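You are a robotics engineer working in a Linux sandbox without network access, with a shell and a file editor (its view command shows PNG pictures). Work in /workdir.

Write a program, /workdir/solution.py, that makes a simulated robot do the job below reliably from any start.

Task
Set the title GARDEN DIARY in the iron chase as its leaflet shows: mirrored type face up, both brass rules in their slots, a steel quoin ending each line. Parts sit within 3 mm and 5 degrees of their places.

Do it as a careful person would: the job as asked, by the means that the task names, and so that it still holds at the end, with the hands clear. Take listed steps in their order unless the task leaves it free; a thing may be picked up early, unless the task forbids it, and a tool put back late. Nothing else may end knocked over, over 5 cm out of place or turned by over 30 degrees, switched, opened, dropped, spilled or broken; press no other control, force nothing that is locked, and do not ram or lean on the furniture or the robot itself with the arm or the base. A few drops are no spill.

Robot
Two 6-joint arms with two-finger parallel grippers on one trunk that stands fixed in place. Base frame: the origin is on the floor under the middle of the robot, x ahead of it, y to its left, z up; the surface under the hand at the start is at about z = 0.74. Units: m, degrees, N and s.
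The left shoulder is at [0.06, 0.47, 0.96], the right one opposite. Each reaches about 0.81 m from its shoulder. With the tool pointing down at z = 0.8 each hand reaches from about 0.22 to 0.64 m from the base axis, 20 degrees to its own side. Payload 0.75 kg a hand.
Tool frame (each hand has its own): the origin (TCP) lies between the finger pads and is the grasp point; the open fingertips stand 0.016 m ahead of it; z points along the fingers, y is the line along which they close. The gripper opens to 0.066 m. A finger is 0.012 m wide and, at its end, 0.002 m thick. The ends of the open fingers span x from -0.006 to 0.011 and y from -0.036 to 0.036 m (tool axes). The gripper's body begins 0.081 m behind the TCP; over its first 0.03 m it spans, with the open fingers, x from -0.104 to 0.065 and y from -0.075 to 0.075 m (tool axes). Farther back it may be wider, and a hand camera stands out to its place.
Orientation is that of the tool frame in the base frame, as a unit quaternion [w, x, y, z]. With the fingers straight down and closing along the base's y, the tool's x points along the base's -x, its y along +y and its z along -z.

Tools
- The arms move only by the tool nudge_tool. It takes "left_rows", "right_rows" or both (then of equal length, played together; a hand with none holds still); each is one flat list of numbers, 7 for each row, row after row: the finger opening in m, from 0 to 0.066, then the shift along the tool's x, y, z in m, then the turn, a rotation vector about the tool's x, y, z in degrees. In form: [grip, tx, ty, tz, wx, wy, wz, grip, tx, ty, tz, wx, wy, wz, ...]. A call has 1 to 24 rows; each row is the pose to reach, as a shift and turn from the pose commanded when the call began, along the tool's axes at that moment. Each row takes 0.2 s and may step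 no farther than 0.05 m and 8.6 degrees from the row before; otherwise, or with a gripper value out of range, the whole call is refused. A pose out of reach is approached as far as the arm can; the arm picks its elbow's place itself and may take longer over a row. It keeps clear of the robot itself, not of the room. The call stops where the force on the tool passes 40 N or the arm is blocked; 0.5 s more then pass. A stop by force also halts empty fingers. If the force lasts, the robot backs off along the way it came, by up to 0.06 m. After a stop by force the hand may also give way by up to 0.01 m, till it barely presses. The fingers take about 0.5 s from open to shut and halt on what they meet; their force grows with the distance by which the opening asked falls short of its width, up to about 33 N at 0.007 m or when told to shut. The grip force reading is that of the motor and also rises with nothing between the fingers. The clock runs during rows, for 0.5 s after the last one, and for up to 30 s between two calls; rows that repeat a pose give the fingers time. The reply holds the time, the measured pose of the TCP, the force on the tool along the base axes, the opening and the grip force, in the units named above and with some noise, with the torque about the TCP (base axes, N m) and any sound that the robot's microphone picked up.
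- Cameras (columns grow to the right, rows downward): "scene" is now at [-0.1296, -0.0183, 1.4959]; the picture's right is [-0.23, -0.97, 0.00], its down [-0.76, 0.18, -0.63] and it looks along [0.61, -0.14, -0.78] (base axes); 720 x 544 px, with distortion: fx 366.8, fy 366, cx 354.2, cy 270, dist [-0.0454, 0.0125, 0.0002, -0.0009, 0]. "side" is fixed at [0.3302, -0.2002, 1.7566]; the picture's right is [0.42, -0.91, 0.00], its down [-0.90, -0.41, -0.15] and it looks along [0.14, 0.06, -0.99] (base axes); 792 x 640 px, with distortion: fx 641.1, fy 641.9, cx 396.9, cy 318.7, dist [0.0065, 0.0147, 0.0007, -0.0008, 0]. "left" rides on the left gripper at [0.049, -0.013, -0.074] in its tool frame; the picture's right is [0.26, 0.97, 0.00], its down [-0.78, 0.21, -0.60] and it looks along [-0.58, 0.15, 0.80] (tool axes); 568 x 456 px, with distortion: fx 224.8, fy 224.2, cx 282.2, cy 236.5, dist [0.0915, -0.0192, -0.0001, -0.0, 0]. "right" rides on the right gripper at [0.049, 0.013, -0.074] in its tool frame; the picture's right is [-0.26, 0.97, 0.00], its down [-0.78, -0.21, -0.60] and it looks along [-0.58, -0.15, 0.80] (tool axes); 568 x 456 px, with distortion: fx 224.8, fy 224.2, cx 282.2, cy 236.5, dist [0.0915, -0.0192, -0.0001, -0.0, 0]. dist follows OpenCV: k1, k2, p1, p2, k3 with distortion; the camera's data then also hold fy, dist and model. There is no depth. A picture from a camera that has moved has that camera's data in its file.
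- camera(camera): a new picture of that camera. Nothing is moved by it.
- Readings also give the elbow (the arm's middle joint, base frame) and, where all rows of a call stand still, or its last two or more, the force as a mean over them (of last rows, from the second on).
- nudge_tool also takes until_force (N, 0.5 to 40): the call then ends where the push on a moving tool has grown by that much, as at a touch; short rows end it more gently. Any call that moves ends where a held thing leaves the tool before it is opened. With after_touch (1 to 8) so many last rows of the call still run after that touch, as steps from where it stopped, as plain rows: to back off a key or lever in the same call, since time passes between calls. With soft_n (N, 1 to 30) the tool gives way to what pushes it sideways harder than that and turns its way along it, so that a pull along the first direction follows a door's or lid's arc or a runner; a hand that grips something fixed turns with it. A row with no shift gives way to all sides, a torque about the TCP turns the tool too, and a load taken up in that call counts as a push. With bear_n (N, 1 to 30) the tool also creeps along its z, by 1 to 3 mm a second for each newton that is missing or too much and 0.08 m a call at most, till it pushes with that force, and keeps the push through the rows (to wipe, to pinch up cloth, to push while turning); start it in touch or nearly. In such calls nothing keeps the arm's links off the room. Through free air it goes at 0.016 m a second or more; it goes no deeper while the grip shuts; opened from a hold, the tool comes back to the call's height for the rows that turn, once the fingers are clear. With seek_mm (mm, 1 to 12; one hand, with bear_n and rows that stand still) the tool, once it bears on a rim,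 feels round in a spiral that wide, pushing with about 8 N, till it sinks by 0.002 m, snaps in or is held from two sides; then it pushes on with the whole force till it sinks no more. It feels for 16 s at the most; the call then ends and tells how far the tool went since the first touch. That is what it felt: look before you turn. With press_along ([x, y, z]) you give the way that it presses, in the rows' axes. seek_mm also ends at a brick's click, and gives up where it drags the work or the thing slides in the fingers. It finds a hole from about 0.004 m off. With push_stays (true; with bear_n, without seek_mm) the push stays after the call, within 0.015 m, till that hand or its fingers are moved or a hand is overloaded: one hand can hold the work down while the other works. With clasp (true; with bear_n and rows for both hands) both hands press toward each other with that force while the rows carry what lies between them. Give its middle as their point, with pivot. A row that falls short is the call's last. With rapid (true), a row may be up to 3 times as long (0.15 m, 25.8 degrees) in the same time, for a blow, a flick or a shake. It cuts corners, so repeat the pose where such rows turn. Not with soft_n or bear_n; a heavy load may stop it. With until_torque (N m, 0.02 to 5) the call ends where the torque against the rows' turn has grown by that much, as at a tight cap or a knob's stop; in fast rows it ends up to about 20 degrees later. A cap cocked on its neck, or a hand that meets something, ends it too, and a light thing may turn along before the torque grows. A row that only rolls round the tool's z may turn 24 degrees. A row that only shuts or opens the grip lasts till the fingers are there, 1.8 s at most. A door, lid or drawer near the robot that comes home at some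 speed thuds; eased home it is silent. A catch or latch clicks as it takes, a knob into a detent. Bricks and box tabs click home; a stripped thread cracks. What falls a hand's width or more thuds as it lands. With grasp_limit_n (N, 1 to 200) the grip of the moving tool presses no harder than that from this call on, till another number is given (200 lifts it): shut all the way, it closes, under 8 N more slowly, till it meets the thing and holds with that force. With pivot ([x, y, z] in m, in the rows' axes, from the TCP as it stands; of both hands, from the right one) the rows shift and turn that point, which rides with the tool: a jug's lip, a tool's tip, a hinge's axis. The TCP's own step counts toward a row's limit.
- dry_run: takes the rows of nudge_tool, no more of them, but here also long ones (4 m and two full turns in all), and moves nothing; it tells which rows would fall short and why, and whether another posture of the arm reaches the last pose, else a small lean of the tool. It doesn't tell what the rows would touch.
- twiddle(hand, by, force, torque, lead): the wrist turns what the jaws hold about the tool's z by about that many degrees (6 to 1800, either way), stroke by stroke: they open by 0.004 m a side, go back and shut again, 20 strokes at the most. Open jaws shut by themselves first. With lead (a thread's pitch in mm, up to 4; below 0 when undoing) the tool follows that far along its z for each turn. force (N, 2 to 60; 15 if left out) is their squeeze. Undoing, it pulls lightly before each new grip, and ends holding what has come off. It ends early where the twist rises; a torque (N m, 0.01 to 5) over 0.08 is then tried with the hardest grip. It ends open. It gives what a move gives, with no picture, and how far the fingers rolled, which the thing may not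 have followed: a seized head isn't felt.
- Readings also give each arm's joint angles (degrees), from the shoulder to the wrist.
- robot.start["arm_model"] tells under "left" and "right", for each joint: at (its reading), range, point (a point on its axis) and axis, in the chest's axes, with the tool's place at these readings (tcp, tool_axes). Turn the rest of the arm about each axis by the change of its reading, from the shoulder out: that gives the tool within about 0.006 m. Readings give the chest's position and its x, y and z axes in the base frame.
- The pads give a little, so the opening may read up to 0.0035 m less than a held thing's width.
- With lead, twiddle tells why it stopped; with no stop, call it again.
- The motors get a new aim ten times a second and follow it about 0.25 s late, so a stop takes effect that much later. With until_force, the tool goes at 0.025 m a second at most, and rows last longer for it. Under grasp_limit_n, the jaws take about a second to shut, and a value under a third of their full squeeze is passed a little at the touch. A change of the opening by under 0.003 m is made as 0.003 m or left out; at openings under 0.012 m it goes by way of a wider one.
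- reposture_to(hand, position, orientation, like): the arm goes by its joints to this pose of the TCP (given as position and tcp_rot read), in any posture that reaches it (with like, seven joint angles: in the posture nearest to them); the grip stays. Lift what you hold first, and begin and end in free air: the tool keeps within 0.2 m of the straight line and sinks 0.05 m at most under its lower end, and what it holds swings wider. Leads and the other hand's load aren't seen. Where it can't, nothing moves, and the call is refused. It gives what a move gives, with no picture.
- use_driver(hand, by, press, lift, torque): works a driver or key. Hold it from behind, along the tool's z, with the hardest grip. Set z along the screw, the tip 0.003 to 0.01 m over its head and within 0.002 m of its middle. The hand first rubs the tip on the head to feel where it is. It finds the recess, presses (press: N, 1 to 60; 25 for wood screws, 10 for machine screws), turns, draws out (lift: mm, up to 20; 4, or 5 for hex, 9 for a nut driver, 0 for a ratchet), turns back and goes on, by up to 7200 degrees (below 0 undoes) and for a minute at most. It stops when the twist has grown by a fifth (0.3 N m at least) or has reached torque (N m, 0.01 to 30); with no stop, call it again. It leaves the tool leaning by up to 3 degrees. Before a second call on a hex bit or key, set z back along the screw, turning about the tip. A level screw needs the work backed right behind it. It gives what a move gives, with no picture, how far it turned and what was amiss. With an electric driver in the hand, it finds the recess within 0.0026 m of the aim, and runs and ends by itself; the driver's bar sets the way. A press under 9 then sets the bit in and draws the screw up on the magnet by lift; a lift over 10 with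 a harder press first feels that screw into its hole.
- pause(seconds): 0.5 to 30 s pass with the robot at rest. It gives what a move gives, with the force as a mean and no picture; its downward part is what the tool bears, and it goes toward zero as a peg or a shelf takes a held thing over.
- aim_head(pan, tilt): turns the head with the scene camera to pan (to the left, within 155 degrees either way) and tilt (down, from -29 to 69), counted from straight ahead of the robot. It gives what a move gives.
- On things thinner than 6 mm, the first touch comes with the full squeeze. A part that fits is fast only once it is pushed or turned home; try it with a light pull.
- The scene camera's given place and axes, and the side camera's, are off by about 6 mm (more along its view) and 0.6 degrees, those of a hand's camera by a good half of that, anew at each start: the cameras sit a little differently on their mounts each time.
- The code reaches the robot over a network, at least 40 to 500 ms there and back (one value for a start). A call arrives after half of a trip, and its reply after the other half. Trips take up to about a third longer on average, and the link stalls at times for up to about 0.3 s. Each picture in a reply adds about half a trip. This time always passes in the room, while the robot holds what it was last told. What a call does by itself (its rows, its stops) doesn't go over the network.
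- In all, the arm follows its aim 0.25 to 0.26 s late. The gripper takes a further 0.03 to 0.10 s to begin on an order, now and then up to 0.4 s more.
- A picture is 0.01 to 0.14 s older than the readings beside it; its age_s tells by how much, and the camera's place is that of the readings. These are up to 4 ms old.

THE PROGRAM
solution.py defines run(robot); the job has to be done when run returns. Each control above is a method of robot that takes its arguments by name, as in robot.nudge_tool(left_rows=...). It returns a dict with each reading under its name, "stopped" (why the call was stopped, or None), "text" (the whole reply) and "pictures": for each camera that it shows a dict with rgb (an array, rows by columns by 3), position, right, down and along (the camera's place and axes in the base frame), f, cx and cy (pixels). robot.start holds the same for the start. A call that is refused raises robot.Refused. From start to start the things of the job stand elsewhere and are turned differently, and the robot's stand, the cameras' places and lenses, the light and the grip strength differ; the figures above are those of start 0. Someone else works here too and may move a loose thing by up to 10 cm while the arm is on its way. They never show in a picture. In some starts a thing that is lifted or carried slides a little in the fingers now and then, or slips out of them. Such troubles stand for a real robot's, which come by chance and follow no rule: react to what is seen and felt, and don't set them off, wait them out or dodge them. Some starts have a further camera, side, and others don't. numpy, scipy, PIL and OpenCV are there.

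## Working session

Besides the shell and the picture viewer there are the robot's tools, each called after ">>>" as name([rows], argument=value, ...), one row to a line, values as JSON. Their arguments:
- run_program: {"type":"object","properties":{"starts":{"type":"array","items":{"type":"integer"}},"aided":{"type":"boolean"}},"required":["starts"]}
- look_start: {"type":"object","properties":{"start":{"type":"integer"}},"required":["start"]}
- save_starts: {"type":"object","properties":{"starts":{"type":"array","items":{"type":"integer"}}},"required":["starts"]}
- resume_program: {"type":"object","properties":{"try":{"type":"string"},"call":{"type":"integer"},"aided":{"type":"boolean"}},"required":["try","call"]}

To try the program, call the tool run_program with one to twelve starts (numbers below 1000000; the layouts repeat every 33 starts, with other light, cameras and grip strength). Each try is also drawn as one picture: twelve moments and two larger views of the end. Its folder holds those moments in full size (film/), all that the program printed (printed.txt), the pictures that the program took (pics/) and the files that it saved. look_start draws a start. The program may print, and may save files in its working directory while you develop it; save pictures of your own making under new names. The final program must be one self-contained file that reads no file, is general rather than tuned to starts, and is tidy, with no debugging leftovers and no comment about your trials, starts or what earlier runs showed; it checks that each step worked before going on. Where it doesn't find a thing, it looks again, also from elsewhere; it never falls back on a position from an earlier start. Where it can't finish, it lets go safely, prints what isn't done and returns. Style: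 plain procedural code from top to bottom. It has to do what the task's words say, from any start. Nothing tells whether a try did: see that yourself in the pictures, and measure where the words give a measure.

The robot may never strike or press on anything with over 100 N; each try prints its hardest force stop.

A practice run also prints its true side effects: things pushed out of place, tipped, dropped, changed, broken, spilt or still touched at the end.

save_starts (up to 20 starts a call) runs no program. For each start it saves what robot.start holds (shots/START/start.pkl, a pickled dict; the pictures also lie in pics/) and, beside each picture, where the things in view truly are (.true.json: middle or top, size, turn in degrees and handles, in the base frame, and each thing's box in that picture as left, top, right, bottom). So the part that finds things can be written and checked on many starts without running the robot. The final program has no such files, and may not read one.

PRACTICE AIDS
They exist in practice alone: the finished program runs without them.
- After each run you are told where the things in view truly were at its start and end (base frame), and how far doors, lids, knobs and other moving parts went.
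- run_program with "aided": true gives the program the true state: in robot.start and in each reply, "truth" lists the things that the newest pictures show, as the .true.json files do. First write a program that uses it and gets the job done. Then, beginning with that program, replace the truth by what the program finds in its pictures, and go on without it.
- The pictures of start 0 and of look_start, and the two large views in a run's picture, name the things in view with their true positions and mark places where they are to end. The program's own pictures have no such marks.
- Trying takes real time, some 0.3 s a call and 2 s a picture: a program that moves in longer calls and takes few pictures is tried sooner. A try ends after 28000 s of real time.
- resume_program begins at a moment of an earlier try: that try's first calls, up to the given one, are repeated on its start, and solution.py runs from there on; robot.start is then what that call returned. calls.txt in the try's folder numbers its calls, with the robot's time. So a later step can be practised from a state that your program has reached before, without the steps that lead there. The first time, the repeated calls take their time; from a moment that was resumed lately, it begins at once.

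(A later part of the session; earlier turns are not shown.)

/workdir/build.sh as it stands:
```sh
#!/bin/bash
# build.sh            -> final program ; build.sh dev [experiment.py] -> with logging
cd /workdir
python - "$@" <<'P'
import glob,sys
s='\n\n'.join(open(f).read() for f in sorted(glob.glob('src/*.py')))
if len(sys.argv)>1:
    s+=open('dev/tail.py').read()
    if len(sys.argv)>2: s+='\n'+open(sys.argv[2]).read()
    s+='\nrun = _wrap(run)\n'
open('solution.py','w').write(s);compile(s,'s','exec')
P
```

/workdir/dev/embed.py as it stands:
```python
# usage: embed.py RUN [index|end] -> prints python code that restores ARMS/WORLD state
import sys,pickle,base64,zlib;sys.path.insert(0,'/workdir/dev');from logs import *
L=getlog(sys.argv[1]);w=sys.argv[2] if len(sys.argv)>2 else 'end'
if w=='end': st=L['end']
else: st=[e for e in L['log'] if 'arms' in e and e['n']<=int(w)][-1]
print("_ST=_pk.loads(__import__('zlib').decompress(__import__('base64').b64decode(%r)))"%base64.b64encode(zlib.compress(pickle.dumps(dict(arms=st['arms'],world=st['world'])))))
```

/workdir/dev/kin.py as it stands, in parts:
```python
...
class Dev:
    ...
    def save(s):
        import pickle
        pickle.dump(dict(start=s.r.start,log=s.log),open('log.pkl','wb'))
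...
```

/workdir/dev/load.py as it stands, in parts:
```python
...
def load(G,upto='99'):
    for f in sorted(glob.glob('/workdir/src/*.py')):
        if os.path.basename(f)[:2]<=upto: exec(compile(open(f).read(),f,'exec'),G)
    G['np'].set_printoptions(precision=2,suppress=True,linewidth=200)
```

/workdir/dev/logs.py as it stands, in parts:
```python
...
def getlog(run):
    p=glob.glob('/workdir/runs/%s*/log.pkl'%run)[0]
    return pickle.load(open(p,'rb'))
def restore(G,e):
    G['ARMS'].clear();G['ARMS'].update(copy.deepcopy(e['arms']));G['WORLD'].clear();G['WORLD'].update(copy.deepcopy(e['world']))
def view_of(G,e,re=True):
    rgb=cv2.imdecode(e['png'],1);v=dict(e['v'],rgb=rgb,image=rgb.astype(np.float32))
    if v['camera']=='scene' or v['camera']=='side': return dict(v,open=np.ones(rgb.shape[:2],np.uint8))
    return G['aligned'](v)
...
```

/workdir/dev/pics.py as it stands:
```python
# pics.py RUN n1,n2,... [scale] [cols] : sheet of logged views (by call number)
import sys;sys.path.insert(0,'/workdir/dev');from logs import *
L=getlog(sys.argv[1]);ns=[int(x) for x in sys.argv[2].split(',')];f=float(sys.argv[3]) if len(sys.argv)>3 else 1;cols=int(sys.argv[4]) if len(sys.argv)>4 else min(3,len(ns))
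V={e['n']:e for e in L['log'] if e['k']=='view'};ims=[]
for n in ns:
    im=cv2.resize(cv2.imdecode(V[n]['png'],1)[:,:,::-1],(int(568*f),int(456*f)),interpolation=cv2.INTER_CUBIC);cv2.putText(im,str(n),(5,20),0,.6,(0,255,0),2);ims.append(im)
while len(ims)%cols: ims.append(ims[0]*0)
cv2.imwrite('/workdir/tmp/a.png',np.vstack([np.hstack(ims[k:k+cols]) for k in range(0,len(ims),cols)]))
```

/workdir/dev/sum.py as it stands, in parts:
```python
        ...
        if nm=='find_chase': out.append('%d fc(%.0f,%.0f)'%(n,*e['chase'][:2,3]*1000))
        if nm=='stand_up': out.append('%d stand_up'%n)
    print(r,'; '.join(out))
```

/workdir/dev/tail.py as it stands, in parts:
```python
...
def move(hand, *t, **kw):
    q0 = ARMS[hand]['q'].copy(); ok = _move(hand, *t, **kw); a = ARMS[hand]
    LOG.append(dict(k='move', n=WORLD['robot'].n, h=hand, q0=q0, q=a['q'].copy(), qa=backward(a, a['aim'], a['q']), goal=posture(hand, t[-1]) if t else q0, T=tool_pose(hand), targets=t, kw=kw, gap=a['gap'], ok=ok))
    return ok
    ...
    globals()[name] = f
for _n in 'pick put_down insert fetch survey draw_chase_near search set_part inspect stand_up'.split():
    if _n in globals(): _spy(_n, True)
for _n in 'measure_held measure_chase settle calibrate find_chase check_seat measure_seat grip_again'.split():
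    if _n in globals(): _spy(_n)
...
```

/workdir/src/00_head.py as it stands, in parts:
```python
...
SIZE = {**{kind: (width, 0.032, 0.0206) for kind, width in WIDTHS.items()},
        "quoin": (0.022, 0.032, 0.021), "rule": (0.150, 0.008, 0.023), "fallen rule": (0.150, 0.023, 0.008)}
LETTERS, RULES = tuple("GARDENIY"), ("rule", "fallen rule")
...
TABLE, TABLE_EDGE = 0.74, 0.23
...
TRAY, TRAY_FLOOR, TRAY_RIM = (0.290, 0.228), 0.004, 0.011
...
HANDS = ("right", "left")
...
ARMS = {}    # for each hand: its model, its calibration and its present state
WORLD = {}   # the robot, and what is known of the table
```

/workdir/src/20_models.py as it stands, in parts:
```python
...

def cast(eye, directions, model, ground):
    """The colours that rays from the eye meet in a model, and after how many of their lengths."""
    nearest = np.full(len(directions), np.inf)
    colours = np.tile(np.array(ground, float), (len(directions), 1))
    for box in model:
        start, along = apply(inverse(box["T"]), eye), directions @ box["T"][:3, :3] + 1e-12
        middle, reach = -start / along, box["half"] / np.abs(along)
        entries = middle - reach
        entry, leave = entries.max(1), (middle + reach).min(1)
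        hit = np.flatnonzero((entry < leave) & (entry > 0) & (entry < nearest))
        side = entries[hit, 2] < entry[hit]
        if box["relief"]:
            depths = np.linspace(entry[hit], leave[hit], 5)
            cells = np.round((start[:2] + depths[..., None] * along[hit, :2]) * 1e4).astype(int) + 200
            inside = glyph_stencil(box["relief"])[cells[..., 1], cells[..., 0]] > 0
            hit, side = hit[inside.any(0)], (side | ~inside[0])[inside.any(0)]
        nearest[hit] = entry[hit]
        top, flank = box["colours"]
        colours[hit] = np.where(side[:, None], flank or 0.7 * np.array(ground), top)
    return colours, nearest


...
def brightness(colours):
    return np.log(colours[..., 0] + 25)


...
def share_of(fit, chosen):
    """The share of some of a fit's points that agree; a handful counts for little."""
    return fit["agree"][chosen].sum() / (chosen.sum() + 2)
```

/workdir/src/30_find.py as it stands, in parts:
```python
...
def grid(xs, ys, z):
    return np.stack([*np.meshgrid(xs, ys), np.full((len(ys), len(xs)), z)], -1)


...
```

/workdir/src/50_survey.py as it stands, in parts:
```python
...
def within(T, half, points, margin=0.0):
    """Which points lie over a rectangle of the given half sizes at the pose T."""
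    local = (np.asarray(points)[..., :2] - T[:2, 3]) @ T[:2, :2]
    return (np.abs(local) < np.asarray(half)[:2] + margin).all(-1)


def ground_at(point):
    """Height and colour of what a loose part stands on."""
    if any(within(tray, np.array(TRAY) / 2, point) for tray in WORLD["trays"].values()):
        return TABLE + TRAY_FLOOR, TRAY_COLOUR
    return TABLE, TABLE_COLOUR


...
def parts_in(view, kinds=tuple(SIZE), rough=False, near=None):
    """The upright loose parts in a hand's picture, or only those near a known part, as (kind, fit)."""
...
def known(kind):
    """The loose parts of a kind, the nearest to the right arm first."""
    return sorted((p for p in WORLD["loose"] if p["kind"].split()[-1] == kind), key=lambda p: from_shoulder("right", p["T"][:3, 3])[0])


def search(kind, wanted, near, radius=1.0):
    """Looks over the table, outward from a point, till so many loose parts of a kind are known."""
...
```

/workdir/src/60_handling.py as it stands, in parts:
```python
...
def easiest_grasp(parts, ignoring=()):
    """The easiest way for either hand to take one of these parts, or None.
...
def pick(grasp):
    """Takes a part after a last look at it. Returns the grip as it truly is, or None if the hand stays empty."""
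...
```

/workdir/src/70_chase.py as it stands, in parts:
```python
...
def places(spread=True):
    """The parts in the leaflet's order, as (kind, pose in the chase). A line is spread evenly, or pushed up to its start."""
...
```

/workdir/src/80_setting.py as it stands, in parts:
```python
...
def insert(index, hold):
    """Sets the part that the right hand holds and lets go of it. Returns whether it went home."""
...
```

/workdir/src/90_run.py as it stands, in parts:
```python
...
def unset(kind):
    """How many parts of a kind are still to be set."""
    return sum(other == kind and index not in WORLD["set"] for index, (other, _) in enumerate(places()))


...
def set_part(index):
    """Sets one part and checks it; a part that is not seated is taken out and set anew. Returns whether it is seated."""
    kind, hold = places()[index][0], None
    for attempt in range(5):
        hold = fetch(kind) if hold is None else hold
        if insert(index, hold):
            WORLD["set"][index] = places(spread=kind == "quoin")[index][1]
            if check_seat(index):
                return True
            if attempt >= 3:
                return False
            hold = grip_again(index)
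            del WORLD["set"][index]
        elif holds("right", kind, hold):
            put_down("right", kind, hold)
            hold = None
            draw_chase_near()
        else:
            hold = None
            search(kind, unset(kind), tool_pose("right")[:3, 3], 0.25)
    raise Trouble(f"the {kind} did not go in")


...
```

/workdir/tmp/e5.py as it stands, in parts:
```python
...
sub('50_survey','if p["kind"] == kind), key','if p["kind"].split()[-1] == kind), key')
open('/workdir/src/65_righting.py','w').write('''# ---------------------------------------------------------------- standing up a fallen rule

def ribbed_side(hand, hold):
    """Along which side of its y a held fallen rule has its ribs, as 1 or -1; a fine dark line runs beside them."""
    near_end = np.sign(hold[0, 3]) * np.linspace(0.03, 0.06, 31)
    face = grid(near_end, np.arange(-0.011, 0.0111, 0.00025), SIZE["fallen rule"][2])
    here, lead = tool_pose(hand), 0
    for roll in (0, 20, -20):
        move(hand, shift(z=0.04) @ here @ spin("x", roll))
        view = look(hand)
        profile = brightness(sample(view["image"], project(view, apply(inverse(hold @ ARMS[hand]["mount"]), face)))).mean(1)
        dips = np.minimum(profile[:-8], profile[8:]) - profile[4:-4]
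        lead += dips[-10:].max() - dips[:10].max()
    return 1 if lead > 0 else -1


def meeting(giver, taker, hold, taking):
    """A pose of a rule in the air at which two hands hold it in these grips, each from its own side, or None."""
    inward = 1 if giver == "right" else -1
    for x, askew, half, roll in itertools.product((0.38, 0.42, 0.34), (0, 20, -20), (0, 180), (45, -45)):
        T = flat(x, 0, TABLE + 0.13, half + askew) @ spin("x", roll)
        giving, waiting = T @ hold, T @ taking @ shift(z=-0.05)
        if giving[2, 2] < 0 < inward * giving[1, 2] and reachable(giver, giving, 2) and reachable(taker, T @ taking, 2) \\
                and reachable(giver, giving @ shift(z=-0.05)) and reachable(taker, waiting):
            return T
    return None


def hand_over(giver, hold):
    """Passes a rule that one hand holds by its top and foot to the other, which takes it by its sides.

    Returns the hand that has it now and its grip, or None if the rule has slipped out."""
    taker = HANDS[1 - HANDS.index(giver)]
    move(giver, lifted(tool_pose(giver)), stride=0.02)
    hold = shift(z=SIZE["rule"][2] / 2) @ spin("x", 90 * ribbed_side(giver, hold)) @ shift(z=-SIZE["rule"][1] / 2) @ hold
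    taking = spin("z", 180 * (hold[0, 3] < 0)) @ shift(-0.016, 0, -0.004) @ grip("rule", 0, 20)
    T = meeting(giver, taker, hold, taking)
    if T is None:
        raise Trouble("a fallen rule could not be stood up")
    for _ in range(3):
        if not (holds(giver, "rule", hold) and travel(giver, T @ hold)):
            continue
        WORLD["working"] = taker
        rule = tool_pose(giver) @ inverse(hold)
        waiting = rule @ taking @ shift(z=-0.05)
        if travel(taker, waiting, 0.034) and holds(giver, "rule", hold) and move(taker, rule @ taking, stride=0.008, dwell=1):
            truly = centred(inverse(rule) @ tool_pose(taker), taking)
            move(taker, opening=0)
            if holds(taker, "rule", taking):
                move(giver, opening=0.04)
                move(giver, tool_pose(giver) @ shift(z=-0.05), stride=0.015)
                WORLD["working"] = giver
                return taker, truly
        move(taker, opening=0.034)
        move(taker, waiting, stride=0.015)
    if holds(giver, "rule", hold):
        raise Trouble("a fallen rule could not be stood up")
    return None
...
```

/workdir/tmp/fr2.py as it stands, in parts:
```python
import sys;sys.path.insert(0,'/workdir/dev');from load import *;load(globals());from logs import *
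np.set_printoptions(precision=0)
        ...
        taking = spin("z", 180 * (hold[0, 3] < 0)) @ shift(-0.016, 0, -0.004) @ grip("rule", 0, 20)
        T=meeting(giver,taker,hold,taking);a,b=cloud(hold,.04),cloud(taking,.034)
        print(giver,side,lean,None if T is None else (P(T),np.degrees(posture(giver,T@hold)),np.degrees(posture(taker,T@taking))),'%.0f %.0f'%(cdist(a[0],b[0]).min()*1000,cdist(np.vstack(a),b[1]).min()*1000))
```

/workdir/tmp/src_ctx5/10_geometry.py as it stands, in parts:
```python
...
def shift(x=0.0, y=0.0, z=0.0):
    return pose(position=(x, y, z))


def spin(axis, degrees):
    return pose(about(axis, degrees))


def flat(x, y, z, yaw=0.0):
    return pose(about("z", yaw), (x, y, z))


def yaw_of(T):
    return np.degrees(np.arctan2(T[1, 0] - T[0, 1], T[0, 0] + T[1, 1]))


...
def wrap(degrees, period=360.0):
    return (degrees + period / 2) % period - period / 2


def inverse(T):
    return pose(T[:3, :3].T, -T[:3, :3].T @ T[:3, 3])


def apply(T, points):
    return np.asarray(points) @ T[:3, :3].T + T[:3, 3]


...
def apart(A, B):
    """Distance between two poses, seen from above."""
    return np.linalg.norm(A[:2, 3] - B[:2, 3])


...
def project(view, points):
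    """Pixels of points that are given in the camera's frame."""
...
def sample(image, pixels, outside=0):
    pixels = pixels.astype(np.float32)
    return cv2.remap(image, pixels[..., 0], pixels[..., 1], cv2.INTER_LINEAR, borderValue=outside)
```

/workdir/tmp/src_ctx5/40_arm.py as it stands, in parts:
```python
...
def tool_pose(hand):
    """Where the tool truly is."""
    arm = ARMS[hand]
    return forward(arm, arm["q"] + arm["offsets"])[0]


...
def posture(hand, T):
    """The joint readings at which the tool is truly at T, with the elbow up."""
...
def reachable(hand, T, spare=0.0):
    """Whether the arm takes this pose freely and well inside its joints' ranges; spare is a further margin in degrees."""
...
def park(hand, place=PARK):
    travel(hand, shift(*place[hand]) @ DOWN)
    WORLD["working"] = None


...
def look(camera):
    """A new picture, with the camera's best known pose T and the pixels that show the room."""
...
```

```bash
cd /workdir && export OPENBLAS_NUM_THREADS=1 && cat > tmp/e6.py <<'E'
import sys;sys.path.insert(0,'/workdir/dev');from edit import *
cut('65_righting','def meeting(','def hand_over(','''def meeting(grips):
    """The pose of a rule in the air at which both hands hold it most easily in these grips, each from its own side, or None."""
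    choices = []
    for x, y, yaw, roll in itertools.product((0.36, 0.41, 0.46), (-0.05, 0, 0.05), range(-180, 180, 20), (45, -45)):
        T = flat(x, y, TABLE + 0.13, yaw) @ spin("x", roll)
        right, left = (T @ grips[hand] for hand in HANDS)
        if max(right[2, 2], left[2, 2]) < 0 and right[1, 2] - left[1, 2] > 0.7 and all(
                reachable(hand, T @ grips[hand] @ shift(z=back), 2) for hand in HANDS for back in (0, -0.05)):
            wrists = np.degrees([posture(hand, T @ grips[hand])[4:] for hand in HANDS])
            choices.append((min(*wrists[:, 0], *190 - np.abs(wrists[:, 1])), T))
    return max(choices, key=lambda choice: choice[0])[1] if choices else None


''')
sub('65_righting','meeting(giver, taker, hold, taking)','meeting({giver: hold, taker: taking})')
E
python tmp/e6.py; sed -i 's/meeting(giver,taker,hold,taking)/meeting({giver:hold,taker:taking})/' tmp/fr2.py; time python tmp/fr2.py; cat tmp/exp15.py | cut -c1-200; grep -n "set_part 13\|set_part 14" <(python dev/tr.py 024_start190 0 999)
```

```text
right 1 0 ('(460,-50,870|20 ln45)', array([33., 42., 71., 49., 65., -7.]), array([  40.,   50.,   58.,   50.,   56., -154.])) 14 19
right 1 20 ('(460,-50,870|20 ln45)', array([ 37.,  31.,  94.,  64.,  37., -22.]), array([  40.,   50.,   58.,   50.,   56., -154.])) 23 43
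right 1 45 ('(360,-50,870|100 ln45)', array([ 33.,  43.,  77.,  58.,  85., -66.]), array([ 74.,  36.,  85., -60.,  47.,  22.])) 29 52
right -1 0 ('(360,50,870|120 ln45)', array([ 68.,  34.,  86., -53.,  33., -13.]), array([ 35.,  34.,  87.,  52.,  69., -43.])) 14 19
right -1 20 ('(460,50,870|160 ln45)', array([  41.,   54.,   50.,   48.,   57., -148.]), array([ 34.,  30.,  95.,  64.,  39., -26.])) 23 43
right -1 45 ('(460,50,870|140 ln45)', array([  37.,   58.,   49.,   64.,   64., -148.]), array([ 31.,  39.,  79.,  55.,  60., -31.])) 29 52
left 1 0 ('(360,-50,870|-120 ln45)', array([ 68.,  34.,  86., -53.,  34., -15.]), array([ 35.,  34.,  88.,  53.,  69., -41.])) 14 19
left 1 20 ('(460,-50,870|-160 ln45)', array([  41.,   54.,   50.,   48.,   57., -150.]), array([ 34.,  30.,  95.,  64.,  39., -23.])) 23 43
left 1 45 ('(460,-50,870|-140 ln45)', array([  37.,   58.,   49.,   63.,   64., -150.]), array([ 31.,  38.,  79.,  55.,  60., -29.])) 29 52
left -1 0 ('(460,50,870|-20 ln45)', array([33., 42., 71., 48., 66., -9.]), array([  40.,   50.,   58.,   50.,   55., -152.])) 14 19
left -1 20 ('(460,50,870|-20 ln45)', array([ 37.,  31.,  94.,  63.,  38., -24.]), array([  40.,   50.,   58.,   50.,   55., -152.])) 23 43
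left -1 45 ('(360,50,870|-100 ln45)', array([ 33.,  44.,  77.,  57.,  85., -68.]), array([ 74.,  35.,  85., -60.,  46.,  25.])) 29 52
_ST=_pk.loads(__import__('zlib').decompress(__import__('base64').b64decode(b'eJytV3s8lPkaxxhEt5Wky250KmorbSlS66HLKNO9dJDSGMNMMTPmImx8VIvwtrm82kIuuZVbKpe0Uz9FculCKNHKpeQSg+hs5bKvyzifs7vm2PM57x/zeed5nvf
_N0=315
def run(robot):
    ARMS.update(_ST['arms']); WORLD.update(_ST['world']); WORLD.update(robot=robot, working='right', set={i: places()[i][1] for i in range(13)})
    for index in range(13, 17):
        set_part(index)
    park('right')
372:330 > set_part 13
402:364 > set_part 14
real	0m2.693s
user	0m2.649s
sys	0m0.044s
```

```bash
cd /workdir && export OPENBLAS_NUM_THREADS=1 && python - <<'E'
import sys;sys.path.insert(0,'/workdir/dev');from edit import *
sub('65_righting','*190 - np.abs(wrists[:, 1])), T))','*190 - np.abs(wrists[:, 1])) - abs(wrap(yaw, 180)) / 2, T))')
sub('/workdir/dev/tail.py',"inspect stand_up'","inspect hand_over'")
sub('/workdir/dev/tail.py',"measure_seat grip_again'","measure_seat grip_again ribbed_side'")
sub('/workdir/dev/sum.py',"if nm=='stand_up': out.append('%d stand_up'%n)","if nm=='hand_over': out.append('%d hand_over %s'%(n,e['r'] and e['r'][0]))")
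E
cat > tmp/knock_body.py <<'E'
def _knock(part, s):
    g = easiest_grasp([part]); hand = g['hand']; hold = pick(g)
    here = tool_pose(hand)
    move(hand, shift(z=0.025) @ here); move(hand, shift(z=0.025) @ here @ spin('x', s * 30))
    move(hand, opening=0.05); move(hand, shift(z=0.07) @ here)
    search('rule', unset('rule'), tool_pose(hand)[:3, 3], 0.25)
    print('after knock', [(p['kind'], p['T'][:3, 3].round(3), round(yaw_of(p['T']))) for p in known('rule')])
def run(robot):
    ARMS.update(_ST['arms']); WORLD.update(_ST['world']); WORLD.update(robot=robot)
    for index, s in zip((13, 14), _SIDES):
        _knock(known('rule')[0], s)
        print(index, set_part(index))
    park('right')
E
cat > dev/mkexp.sh <<'E'
#!/bin/bash
# mkexp.sh RUN CALL BODY [extra line] : dev build that resumes with the logged state
cd /workdir; (python dev/embed.py $1 $2; echo "_N0=$2"; echo "$4"; cat $3) > tmp/exp.py; ./build.sh dev tmp/exp.py
E
chmod +x dev/mkexp.sh; dev/mkexp.sh 024_start190 330 tmp/knock_body.py "_SIDES=(1,1)"; sed -n 328,333p runs/024_start190/calls.txt | cut -c1-100
```

```text
328 665.1 s nudge_tool
329 666.6 s nudge_tool
330 666.7 s camera
331 670.4 s nudge_tool
332 675.4 s nudge_tool
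333 677.4 s nudge_tool
```

>>> resume_program(try="024_start190", call=330)

```text
start 190: the program ran to its end; ended at 899 s after 117 calls; force stops 0; side effects: none; picture: runs/025_start190/film.png
truly, at the start (base frame, m): iron chase middle [0.585, -0.084, 0.748], turned -3.0 degrees; letter g type middle [0.508, 0.14, 0.756], turned -75.0 degrees; letter a type middle [0.542, -0.247, 0.756], turned -93.0 degrees; letter r type middle [0.59, 0.111, 0.756], turned -77.0 degrees; letter d type middle [0.613, -0.297, 0.756], turned -82.0 degrees; letter e type middle [0.426, 0.168, 0.756], turned -67.0 degrees; letter n type middle [0.477, -0.304, 0.756], turned -88.0 degrees; leaf ornament middle [0.48, -0.358, 0.756], turned -94.0 degrees; letter d type middle [0.461, 0.066, 0.756], turned -71.0 degrees; letter i type middle [0.61, -0.243, 0.756], turned -83.0 degrees; letter a type middle [0.49, 0.191, 0.756], turned -69.0 degrees; letter r type middle [0.548, -0.355, 0.756], turned -89.0 degrees; letter y type middle [0.443, 0.117, 0.756], turned -71.0 degrees; leaf ornament middle [0.545, -0.301, 0.756], turned -89.0 degrees; brass rule middle [0.572, -0.403, 0.756], turned 3.0 degrees; steel quoin middle [0.525, 0.089, 0.755], turned -75.0 degrees
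truly, at the end (base frame, m): iron chase middle [0.378, -0.117, 0.748], turned -8.0 degrees; letter g type middle [0.451, -0.099, 0.758], turned -8.0 degrees; letter a type middle [0.426, -0.096, 0.758], turned -8.0 degrees; letter r type middle [0.366, -0.143, 0.758], turned -8.0 degrees; letter d type middle [0.381, -0.09, 0.758], turned -8.0 degrees; letter e type middle [0.36, -0.087, 0.758], turned -8.0 degrees; letter n type middle [0.338, -0.084, 0.758], turned -8.0 degrees; leaf ornament middle [0.447, -0.154, 0.758], turned -8.0 degrees; letter d type middle [0.428, -0.151, 0.758], turned -8.0 degrees; letter i type middle [0.41, -0.149, 0.758], turned -8.0 degrees; letter a type middle [0.39, -0.146, 0.758], turned -8.0 degrees; letter r type middle [0.402, -0.093, 0.758], turned -8.0 degrees; letter y type middle [0.346, -0.14, 0.758], turned -8.0 degrees; leaf ornament middle [0.327, -0.137, 0.758], turned -8.0 degrees; brass rule middle [0.387, -0.055, 0.758], turned -8.0 degrees; steel quoin middle [0.526, 0.088, 0.755], turned -75.0 degrees
after knock [('fallen rule', array([ 0.57, -0.41,  0.74]), -175), ('rule', array([0.5 , 0.25, 0.74]), -160)]
13 True
after knock [('fallen rule', array([0.5 , 0.24, 0.74]), -152)]
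14 True
calls 447 pics 18 real 190 cpu 7
```

```bash
cd /workdir && export OPENBLAS_NUM_THREADS=1 && python dev/sum.py 025; python dev/tr.py 025 345 375 m | cut -c1-130; python - <<'E'
import sys;sys.path.insert(0,'/workdir/dev');from logs import *
L=getlog('025');print([e['n'] for e in L['log'] if e['k']=='view'])
E
```

```text
025_start190 342 search rule 1v; 361 hand_over left; 402 search rule 1v; 421 hand_over right
345   mv r 1 [ 551 -407  774] err [-2.4 -0.  -1.8] [ 0.1  0.1 -0.1] gap 41.0
346   mv r 7 [ 551 -407  750] err [-0.3 -0.7 -0.9] [-0.1 -0.2 -0.1] gap 41.0
346 < settle True
347   mv r 0 [ 551 -408  749] err [0. 0. 0.] [0. 0. 0.] gap 22.8
347 < pick (12.4,-0.0,15.7|180.0 ln179.8)
347 > hand_over right (12.4,-0.0,15.7|180.0 ln179.8)
348   mv r 1 [ 551 -408  809] err [-3.7  0.  -5.6] [-0.   0.8  0.1] gap 22.8
349   mv r 1 [ 547 -408  843] err [-3.  -0.3 -4.5] [-0.   0.5 -0. ] gap 22.8
350 VIEW right
351   mv r 1 [ 548 -413  844] err [-2.   2.4 -2.8] [0.3 0.5 0. ] gap 22.8
352 VIEW right
353   mv r 1 [ 547 -402  844] err [-0.5 -2.1 -4.1] [-0.6  0.4  0.1] gap 22.8
354 VIEW right
354 < ribbed_side -1
355   mv r 5 [394 -39 875] err [-4.9 -0.5 -3.1] [-0.5  0.3  0.4] gap 22.8
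357   mv l 5 [438 -10 906] err [-0.8  0.9 -4.6] [ 0.1  0.1 -0.5] gap 33.7
358   mv l 1 [421 -44 873] err [-0.3  0.7 -0.8] [0.2 0.5 0.1] gap 33.7
359   mv l 0 [423 -42 870] err [0. 0. 0.] [0. 0. 0.] gap 7.6
360   mv r 0 [391 -40 872] err [0. 0. 0.] [0. 0. 0.] gap 39.8
361   mv r 1 [391 -75 908] err [ 0.8 -0.9  2.4] [ 0.2 -0.   0.1] gap 39.8
361 < hand_over [left (-17.4,0.0,25.1|0.0 ln159.8)]
361 > put_down left rule
362   mv r 5 [ 356 -380  864] err [ 1.1 -0.1 -0.7] [ 0.5 -0.1 -0.1] gap 39.8
364   mv l 5 [319  15 779] err [-0.7  0.1 -1. ] [0.1 0.2 0.5] gap 7.6
365   mv l 1 [319  15 743] err [ 0.1 -1.6  3.1] [-0.2  0.3  0.5] gap 7.6
366   mv l 0 [320  13 745] err [0. 0. 0.] [0. 0. 0.] gap 24.5
367   mv l 1 [320  13 816] err [-1.1 -0.9  3.1] [-0.2  0.3 -0.2] gap 24.5
367 < put_down None
367 > search rule 2
367 < search None
367 > search rule 1
367 < search None
367 > pick right rule(335.0,13.5,740.0|-179.5 ln0.0) ln0 plain
368   mv l 5 [336 300 904] err [ 1.1 -1.6  3.7] [-0.5  0.2 -0.1] gap 24.5
370   mv r 5 [360  14 823] err [-0.9 -2.4 -2.3] [-0.3 -0.1  0.4] gap 25.8
371 VIEW right
372   mv r 1 [329  16 775] err [1.4 3.  1.9] [ 0.1 -0.  -0.3] gap 25.8
373   mv r 7 [329  16 751] err [ 0.1  0.2 -1.8] [-0.3  0.2  0.1] gap 25.8
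373 < settle True
374   mv r 0 [329  16 749] err [0. 0. 0.] [0. 0. 0.] gap 7.6
374 < pick (3.8,0.0,27.0|0.0 ln179.8)
374 < fetch (3.8,0.0,27.0|0.0 ln179.8)
374 > insert 13 (3.8,0.0,27.0|0.0 ln179.8)
[332, 342, 344, 350, 352, 354, 371, 377, 387, 391, 402, 405, 411, 413, 415, 431, 436, 446]
```

```bash
cd /workdir && export OPENBLAS_NUM_THREADS=1 && python dev/pics.py 025 350,352,354,411,413,415,371,431,446 0.85 3; cat > tmp/rb.py <<'E'
import sys;sys.path.insert(0,'/workdir/dev');from load import *;load(globals());from logs import *
np.set_printoptions(precision=0)
for r in sorted(x for a in sys.argv[1:] for x in glob.glob('/workdir/runs/%s*'%a)):
  L=getlog(os.path.basename(r))['log'];V=[]
  for e in L:
    if e['k']=='view': V.append(e)
    if e['k']=='out' and e['name']=='ribbed_side':
        hand,hold=e['a']
        for ve in V[-3:]:
            restore(globals(),ve);view=view_of(globals(),ve)
            face = grid(np.sign(hold[0, 3]) * np.linspace(0.03, 0.06, 31), np.arange(-0.011, 0.0111, 0.00025), SIZE["fallen rule"][2])
            profile = brightness(sample(view["image"], project(view, apply(inverse(hold @ ARMS[hand]["mount"]), face)))).mean(1)
            dips = np.minimum(profile[:-8], profile[8:]) - profile[4:-4]
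            print(ve['n'],e['r'],np.exp(profile[:18:2])-25,np.exp(profile[::-1][:18:2])-25,'%.3f %.3f'%(dips[:10].max(),dips[-10:].max()))
E
python tmp/rb.py 025
```

```text
350 -1 [150. 148. 138. 176. 155. 148. 147. 146. 146.] [165. 165. 140. 124. 124. 122. 122. 121. 120.] 0.070 -0.005
352 -1 [102. 101. 109. 135. 131. 112. 100.  98.  97.] [208. 207. 148. 107. 106. 104. 103. 103. 103.] -0.009 0.003
354 -1 [132. 133. 147. 225. 129. 129. 129. 129. 128.] [153. 154. 134. 124. 124. 124. 122. 121. 120.] 0.015 -0.005
411 1 [229. 226. 205. 183. 169. 164. 163. 163. 164.] [204. 212. 204. 185. 211. 212. 208. 206. 204.] 0.007 0.121
413 1 [193. 177. 170. 166. 164. 165. 167. 170. 172.] [160. 172. 166. 141. 169. 178. 179. 179. 179.] 0.017 0.172
415 1 [140. 130. 122. 117. 114. 114. 114. 114. 114.] [150. 153. 146. 151. 166. 155. 142. 135. 133.] 0.003 0.057
```

View /workdir/tmp/a.png

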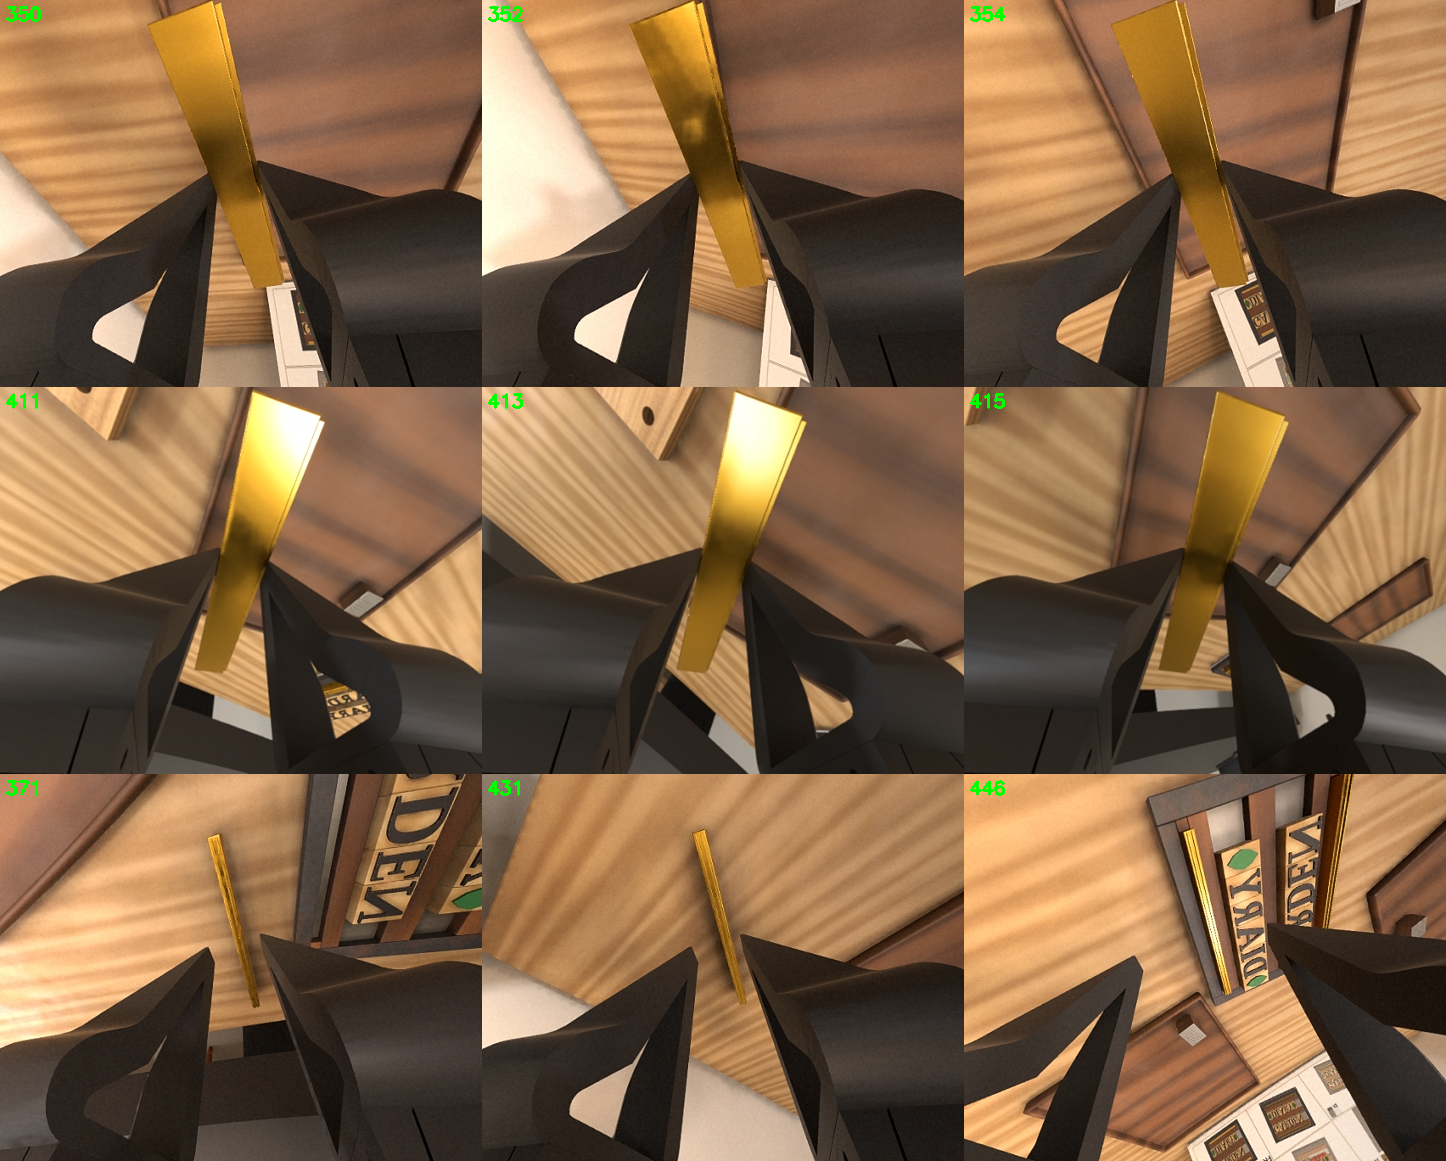

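```bash
cd /workdir && export OPENBLAS_NUM_THREADS=1 && python - <<'E'
import sys;sys.path.insert(0,'/workdir/dev');from edit import *
cut('65_righting','def ribbed_side(','def meeting(','''def ribbed_side(hand, hold):
    """Along which side of its y a held fallen rule has its ribs, as 1 or -1; a fine line, dark or bright, runs beside them."""
    face = grid(np.sign(hold[0, 3]) * np.arange(0.028, 0.068, 0.001), np.linspace(-0.0115, 0.0115, 93), SIZE["fallen rule"][2])
    here, lead = tool_pose(hand), 0
    for roll in (0, 20, -20):
        move(hand, shift(z=0.04) @ here @ spin("x", roll))
        view = look(hand)
        pixels = project(view, apply(inverse(hold @ ARMS[hand]["mount"]), face))
        light = cv2.blur(brightness(sample(view["image"], pixels)), (13, 1))
        middle, beside = light[4:-4], np.array([light[:-8], light[8:]])
        lines = np.maximum(beside.min(0) - middle, middle - beside.max(0))
        lead += lines[-13:].max(0).mean() - lines[:13].max(0).mean()
    return 1 if lead > 0 else -1


''')
cut('/workdir/tmp/rb.py','            face =','','''            face = grid(np.sign(hold[0, 3]) * np.arange(0.028, 0.068, 0.001), np.linspace(-0.0115, 0.0115, 93), SIZE["fallen rule"][2])
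            light = cv2.blur(brightness(sample(view["image"], project(view, apply(inverse(hold @ ARMS[hand]["mount"]), face)))), (13, 1));profile=light.mean(1)
            middle, beside = light[4:-4], np.array([light[:-8], light[8:]])
            lines = np.maximum(beside.min(0) - middle, middle - beside.max(0))
            print(ve['n'],e['r'],np.exp(profile[:18:2])-25,np.exp(profile[::-1][:18:2])-25,'%.3f %.3f'%(lines[:13].max(0).mean(),lines[-13:].max(0).mean()))
''')
E
python tmp/rb.py 025; for r in 177 197 182 169; do python dev/tr.py 024_start$r 0 999 | grep "set_part 13"; done; dev/mkexp.sh 024_start177 $(python dev/tr.py 024_start177 0 999 | grep "> set_part 13" | cut -d' ' -f1) tmp/knock_body.py "_SIDES=(-1,-1)"
```

```text
350 -1 [168. 162. 161. 148. 183. 167. 162. 160. 159.] [169. 168. 169. 145. 133. 133. 132. 131. 131.] 0.195 0.029
352 -1 [116. 120. 119. 123. 143. 147. 130. 119. 116.] [206. 205. 204. 153. 114. 113. 111. 110. 109.] 0.255 0.005
354 -1 [178. 135. 137. 149. 227. 135. 134. 134. 134.] [153. 153. 154. 138. 132. 132. 131. 130. 129.] 0.427 0.011
411 1 [202. 231. 228. 211. 191. 178. 173. 173. 173.] [160. 203. 210. 205. 189. 210. 211. 208. 206.] 0.098 0.104
413 1 [206. 200. 185. 179. 174. 173. 173. 175. 177.] [121. 164. 178. 174. 148. 174. 184. 185. 185.] 0.016 0.178
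415 1 [157. 144. 135. 129. 124. 122. 121. 121. 121.] [131. 158. 163. 156. 159. 173. 163. 152. 145.] 0.004 0.105
348 > set_part 13
373 > set_part 13
326 > set_part 13
342 > set_part 13
```

```bash
cd /workdir && export OPENBLAS_NUM_THREADS=1 && sed -i 's/np.linspace(-0.0115, 0.0115, 93)/np.linspace(-0.01125, 0.01125, 91)/; s/lines\[-13:\]/lines[-12:]/; s/lines\[:13\]/lines[:12]/' src/65_righting.py tmp/rb.py && python tmp/rb.py 025 | awk '{print $1,$(NF-1),$NF}'; dev/mkexp.sh 024_start177 348 tmp/knock_body.py "_SIDES=(-1,-1)"
```

```text
350 0.195 0.028
352 0.255 0.002
354 0.427 0.006
411 0.012 0.103
413 0.016 0.175
415 0.004 0.099
```

>>> resume_program(try="024_start177", call=348)

```text
start 177: the program ran to its end; ended at 838 s after 42 calls; force stops 0; side effects: none; picture: runs/026_start177/film.png
truly, at the start (base frame, m): iron chase middle [0.579, -0.147, 0.748], turned 160.0 degrees; letter g type middle [0.516, 0.113, 0.756], turned -109.0 degrees; letter a type middle [0.534, -0.342, 0.756], turned -101.0 degrees; letter r type middle [0.569, 0.045, 0.756], turned -111.0 degrees; letter d type middle [0.597, -0.401, 0.756], turned -89.0 degrees; letter e type middle [0.463, 0.182, 0.756], turned -100.0 degrees; letter n type middle [0.462, -0.39, 0.756], turned -96.0 degrees; leaf ornament middle [0.457, -0.444, 0.756], turned -101.0 degrees; letter d type middle [0.437, 0.077, 0.756], turned -104.0 degrees; letter i type middle [0.602, -0.347, 0.756], turned -90.0 degrees; letter a type middle [0.529, 0.166, 0.756], turned -102.0 degrees; letter r type middle [0.525, -0.449, 0.756], turned -96.0 degrees; letter y type middle [0.45, 0.13, 0.756], turned -104.0 degrees; leaf ornament middle [0.53, -0.395, 0.756], turned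 -96.0 degrees; brass rule middle [0.543, -0.501, 0.756], turned -5.0 degrees; steel quoin middle [0.503, 0.061, 0.755], turned -108.0 degrees
truly, at the end (base frame, m): iron chase middle [0.42, -0.159, 0.748], turned 157.0 degrees; letter g type middle [0.345, -0.156, 0.758], turned 157.0 degrees; letter a type middle [0.369, -0.166, 0.758], turned 157.0 degrees; letter r type middle [0.439, -0.137, 0.758], turned 157.0 degrees; letter d type middle [0.411, -0.184, 0.758], turned 157.0 degrees; letter e type middle [0.43, -0.193, 0.758], turned 157.0 degrees; letter n type middle [0.451, -0.202, 0.758], turned 157.0 degrees; leaf ornament middle [0.364, -0.104, 0.758], turned 157.0 degrees; letter d type middle [0.382, -0.112, 0.758], turned 157.0 degrees; letter i type middle [0.399, -0.12, 0.758], turned 157.0 degrees; letter a type middle [0.417, -0.128, 0.758], turned 157.0 degrees; letter r type middle [0.391, -0.176, 0.758], turned 157.0 degrees; letter y type middle [0.458, -0.145, 0.758], turned 157.0 degrees; leaf ornament middle [0.477, -0.153, 0.758], turned 157.0 degrees; brass rule middle [0.542, -0.489, 0.756], turned -5.0 degrees; steel quoin middle [0.503, 0.061, 0.755], turned -108.0 degrees
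after knock [('rule', array([0.7 , 0.01, 0.74]), -93), ('rule', array([0.58, 0.21, 0.74]), -14)]
13 True
Traceback (most recent call last):
  File "solution.py", line 1549, in run
    try: fn(rec)
         ~~^^^^^
  File "solution.py", line 1569, in run
    _knock(known('rule')[0], s)
    ~~~~~~^^^^^^^^^^^^^^^^^^^^^
  File "solution.py", line 1560, in _knock
    g = easiest_grasp([part]); hand = g['hand']; hold = pick(g)
                                      ~^^^^^^^^
TypeError: 'NoneType' object is not subscriptable

calls 390 pics 5 real 69 cpu 2
```

```bash
cd /workdir && export OPENBLAS_NUM_THREADS=1 && python dev/tr.py 026 0 999 | grep -v "<" | head -30; cat > tmp/fp.py <<'E'
# what note_parts_in would note in all views of runs: rules and quoins away from any that were picked
import sys;sys.path.insert(0,'/workdir/dev');from load import *;load(globals());from logs import *
def P(T): return '(%.0f,%.0f,%.0f|%.0f)'%(*T[:3,3]*1000,yaw_of(T))
for r in sorted(os.path.basename(x) for x in glob.glob('runs/02[34]*')):
    L=getlog(r)['log'];e=[e for e in L if e['k']=='in' and e['name']=='set_part']
    if not e: continue
    lo=e[0]['world']['loose'];tr=e[0]['world']['trays']
    print(r[9:],len(lo),[(p['kind'],P(p['T']),round(p['merit'])) for p in lo if not any(within(t,np.array(TRAY)/2,p['T'][:3,3]) for t in tr.values())],'missing',[k for k in set(k for k,_ in places()) if sum(p['kind']==k for p in lo)<sum(q==k for q,_ in places())],'extra',[k for k in set(k for k,_ in places()) if sum(p['kind']==k for p in lo)>sum(q==k for q,_ in places())])
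E
python tmp/fp.py
```

```text
348 > pick right rule(545.9,-501.8,744.0|-4.9 ln0.0) ln0 plain
351 VIEW right
358 > search rule 2
358 > set_part 13
358 > fetch rule
358 > search rule 1
358 > pick left rule(576.1,215.5,744.0|-13.7 ln0.0) ln0
361 VIEW left
365 > put_down left rule
370 > search rule 2
370 > search rule 1
370 > pick right rule(277.2,-1.6,740.0|-90.3 ln0.0) ln0 plain
373 VIEW right
377 > insert 13 (3.6,0.0,28.9|0.0 ln179.9)
380 VIEW right
390 VIEW right
165 16 [] missing ['R'] extra []
183 16 [] missing ['R'] extra []
166 17 [] missing [] extra []
167 17 [('rule', '(624,-184,740|-92)', 28)] missing ['R'] extra ['rule']
168 17 [] missing [] extra []
169 17 [] missing [] extra []
173 21 [('rule', '(597,-58,740|-92)', 46), ('rule', '(662,263,740|-91)', 20)] missing [] extra ['rule']
177 18 [('rule', '(696,7,740|-93)', 12)] missing [] extra ['rule']
182 17 [] missing [] extra []
187 17 [] missing [] extra []
190 17 [] missing [] extra []
193 16 [('rule', '(747,-263,740|-90)', 20)] missing ['quoin', 'R'] extra ['rule']
197 18 [('rule', '(698,-245,740|-93)', 64)] missing [] extra ['rule']
```

```bash
cd /workdir && export OPENBLAS_NUM_THREADS=1 && cat > tmp/fp2.py <<'E'
import sys;sys.path.insert(0,'/workdir/dev');from load import *;load(globals());from logs import *
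out=[]
for r in sorted(os.path.basename(x) for x in glob.glob('runs/02[345]*'))[int(sys.argv[1])::2]:
    L=getlog(r)['log'];e0=[e for e in L if e['k']=='in' and e['name'] in('draw_chase_near','pick')]
    if not e0 or '167' in r: continue
    true=[e['a'][0]['part'] for e in L if e['k']=='out' and e['name']=='pick' and e['r'] is not None and e['a'][0]['part']['kind'] in RULES]
    for e in L:
        if e['k']!='view' or e['v']['camera']=='scene' or e['v']['T'][2,3]<.87: continue
        restore(globals(),e if e['n']>e0[0]['n'] else e0[0]);v=view_of(globals(),e)
        for k,f in parts_in(v,RULES):
            T=v['T']@f['T'];t=[p['kind'] for p in true if apart(p['T'],T)<.03]
            px=project(v,apply(f['T'],grid(np.linspace(-.07,.07,29),np.array([-.3,0,.3])*SIZE[k][1],SIZE[k][2])));ok=sample(v['open'],px)>0;c=sample(v['image'],px)[ok]
            if not len(c): c=np.zeros((1,3))
            hue=(c[:,1]-c[:,2])/(c[:,1]+15);ends=np.abs(f['directions'][:,0])<.1
            out.append((int(r[9:]),e['n'],RULES.index(k),2*(k in t) or 1*bool(t),f['share'],f['count'],*np.percentile(hue,[50,85]),ok.mean(),share_of(f,ends),(T[2,3]-ground_at(T[:3,3])[0])*1000))
np.save('tmp/fp2_%s.npy'%sys.argv[1],np.array(out))
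E
(timeout 570 python tmp/fp2.py 0 &  timeout 570 python tmp/fp2.py 1 ; wait); python - <<'E'
import numpy as np
np.set_printoptions(precision=2,suppress=True,linewidth=160)
A=np.vstack([np.load('/workdir/tmp/fp2_%d.npy'%i) for i in(0,1)])
for k in(0,1):
  for t in(0,1,2):
    B=A[(A[:,2]==k)&(A[:,3]==t)];print('kind',k,['false','otherkind','true'][t],len(B))
    if len(B): print(np.percentile(B[:,4:],[0,5,25,50,95,100],axis=0))
print(A[(A[:,3]==0)&(A[:,7]>.5)])
E
```

```text
kind 0 false 76
[[  0.5   72.     0.15   0.24   0.63   0.    -9.3 ]
 [  0.51  79.75   0.23   0.25   0.74   0.    -7.98]
 [  0.52  82.     0.28   0.28   0.86   0.     0.02]
 [  0.55 107.     0.28   0.28   0.9    0.05   0.16]
 [  0.82 187.25   0.36   0.44   1.     0.6    5.67]
 [  0.92 203.     0.61   0.66   1.     0.67  13.14]]
kind 0 otherkind 0
kind 0 true 157
[[  0.57  73.     0.34   0.57   0.41   0.    -9.84]
 [  0.67 114.     0.49   0.6    0.56   0.    -5.97]
 [  0.83 166.     0.6    0.65   0.87   0.64  -2.  ]
 [  0.9  197.     0.63   0.68   1.     0.78  -0.46]
 [  0.99 238.     0.66   0.75   1.     0.91   3.6 ]
 [  1.   253.     0.68   0.77   1.     0.95   5.98]]
kind 1 false 16
[[  0.53  92.     0.03   0.07   0.67   0.   -13.53]
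 [  0.54  98.75   0.1    0.26   0.67   0.   -13.34]
 [  0.62 112.     0.45   0.58   0.69   0.    -9.1 ]
 [  0.68 125.5    0.58   0.66   0.73   0.    -1.73]
 [  0.99 163.5    0.67   0.73   1.     0.78   2.67]
 [  1.   171.     0.74   0.77   1.     0.84   2.7 ]]
kind 1 otherkind 12
[[  0.58 124.     0.59   0.64   0.66   0.   -13.36]
 [  0.61 124.     0.59   0.66   0.66   0.   -12.92]
 [  0.68 124.75   0.62   0.69   0.67   0.15 -11.15]
 [  0.97 127.5    0.64   0.71   0.69   0.28  -7.97]
 [  1.   169.05   0.69   0.73   1.     0.5    9.  ]
 [  1.   174.     0.7    0.73   1.     0.5    9.46]]
kind 1 true 4
[[  0.71 150.     0.52   0.6    0.71   0.75   1.25]
 [  0.71 157.2    0.53   0.6    0.74   0.75   1.79]
 [  0.73 186.     0.55   0.62   0.85   0.77   3.97]
 [  0.83 225.5    0.6    0.64   0.95   0.82   6.61]
 [  0.94 316.75   0.65   0.67   1.     0.87   9.1 ]
 [  0.95 328.     0.66   0.67   1.     0.88   9.24]]
[[165.    98.     1.     0.     1.   131.     0.58   0.63   0.69   0.   -13.28]
 [168.   143.     0.     0.     0.54 129.     0.54   0.64   1.     0.38   0.07]
 [173.    97.     1.     0.     0.99 129.     0.64   0.68   0.69   0.    -8.67]
 [187.   105.     1.     0.     0.98 125.     0.62   0.67   0.67   0.   -12.63]
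 [190.   436.     1.     0.     0.68 101.     0.63   0.67   0.74   0.    -2.76]
 [183.    96.     1.     0.     0.98 130.     0.62   0.67   0.7    0.   -10.38]
 [169.   391.     1.     0.     0.56 106.     0.51   0.66   0.84   0.84   0.53]
 [169.   463.     1.     0.     0.54  92.     0.51   0.69   0.89   0.     0.36]
 [177.    99.     1.     0.     0.98 125.     0.63   0.7    0.67   0.   -13.53]
 [177.   390.     0.     0.     0.54  80.     0.61   0.66   0.83   0.12  -2.05]
 [177.   396.     0.     0.     0.57  82.     0.61   0.65   0.82   0.17  -2.14]
 [177.   480.     1.     0.     0.6  109.     0.74   0.77   0.71   0.76   0.71]
 [190.    99.     1.     0.     0.98 128.     0.58   0.65   0.67   0.    -6.79]
 [190.   385.     1.     0.     0.68 121.     0.58   0.66   0.72   0.59  -5.52]
 [197.    49.     1.     0.     0.63 126.     0.57   0.72   0.92   0.     2.66]
 [197.   157.     0.     0.     0.53 125.     0.49   0.64   1.     0.38  -1.23]]
```

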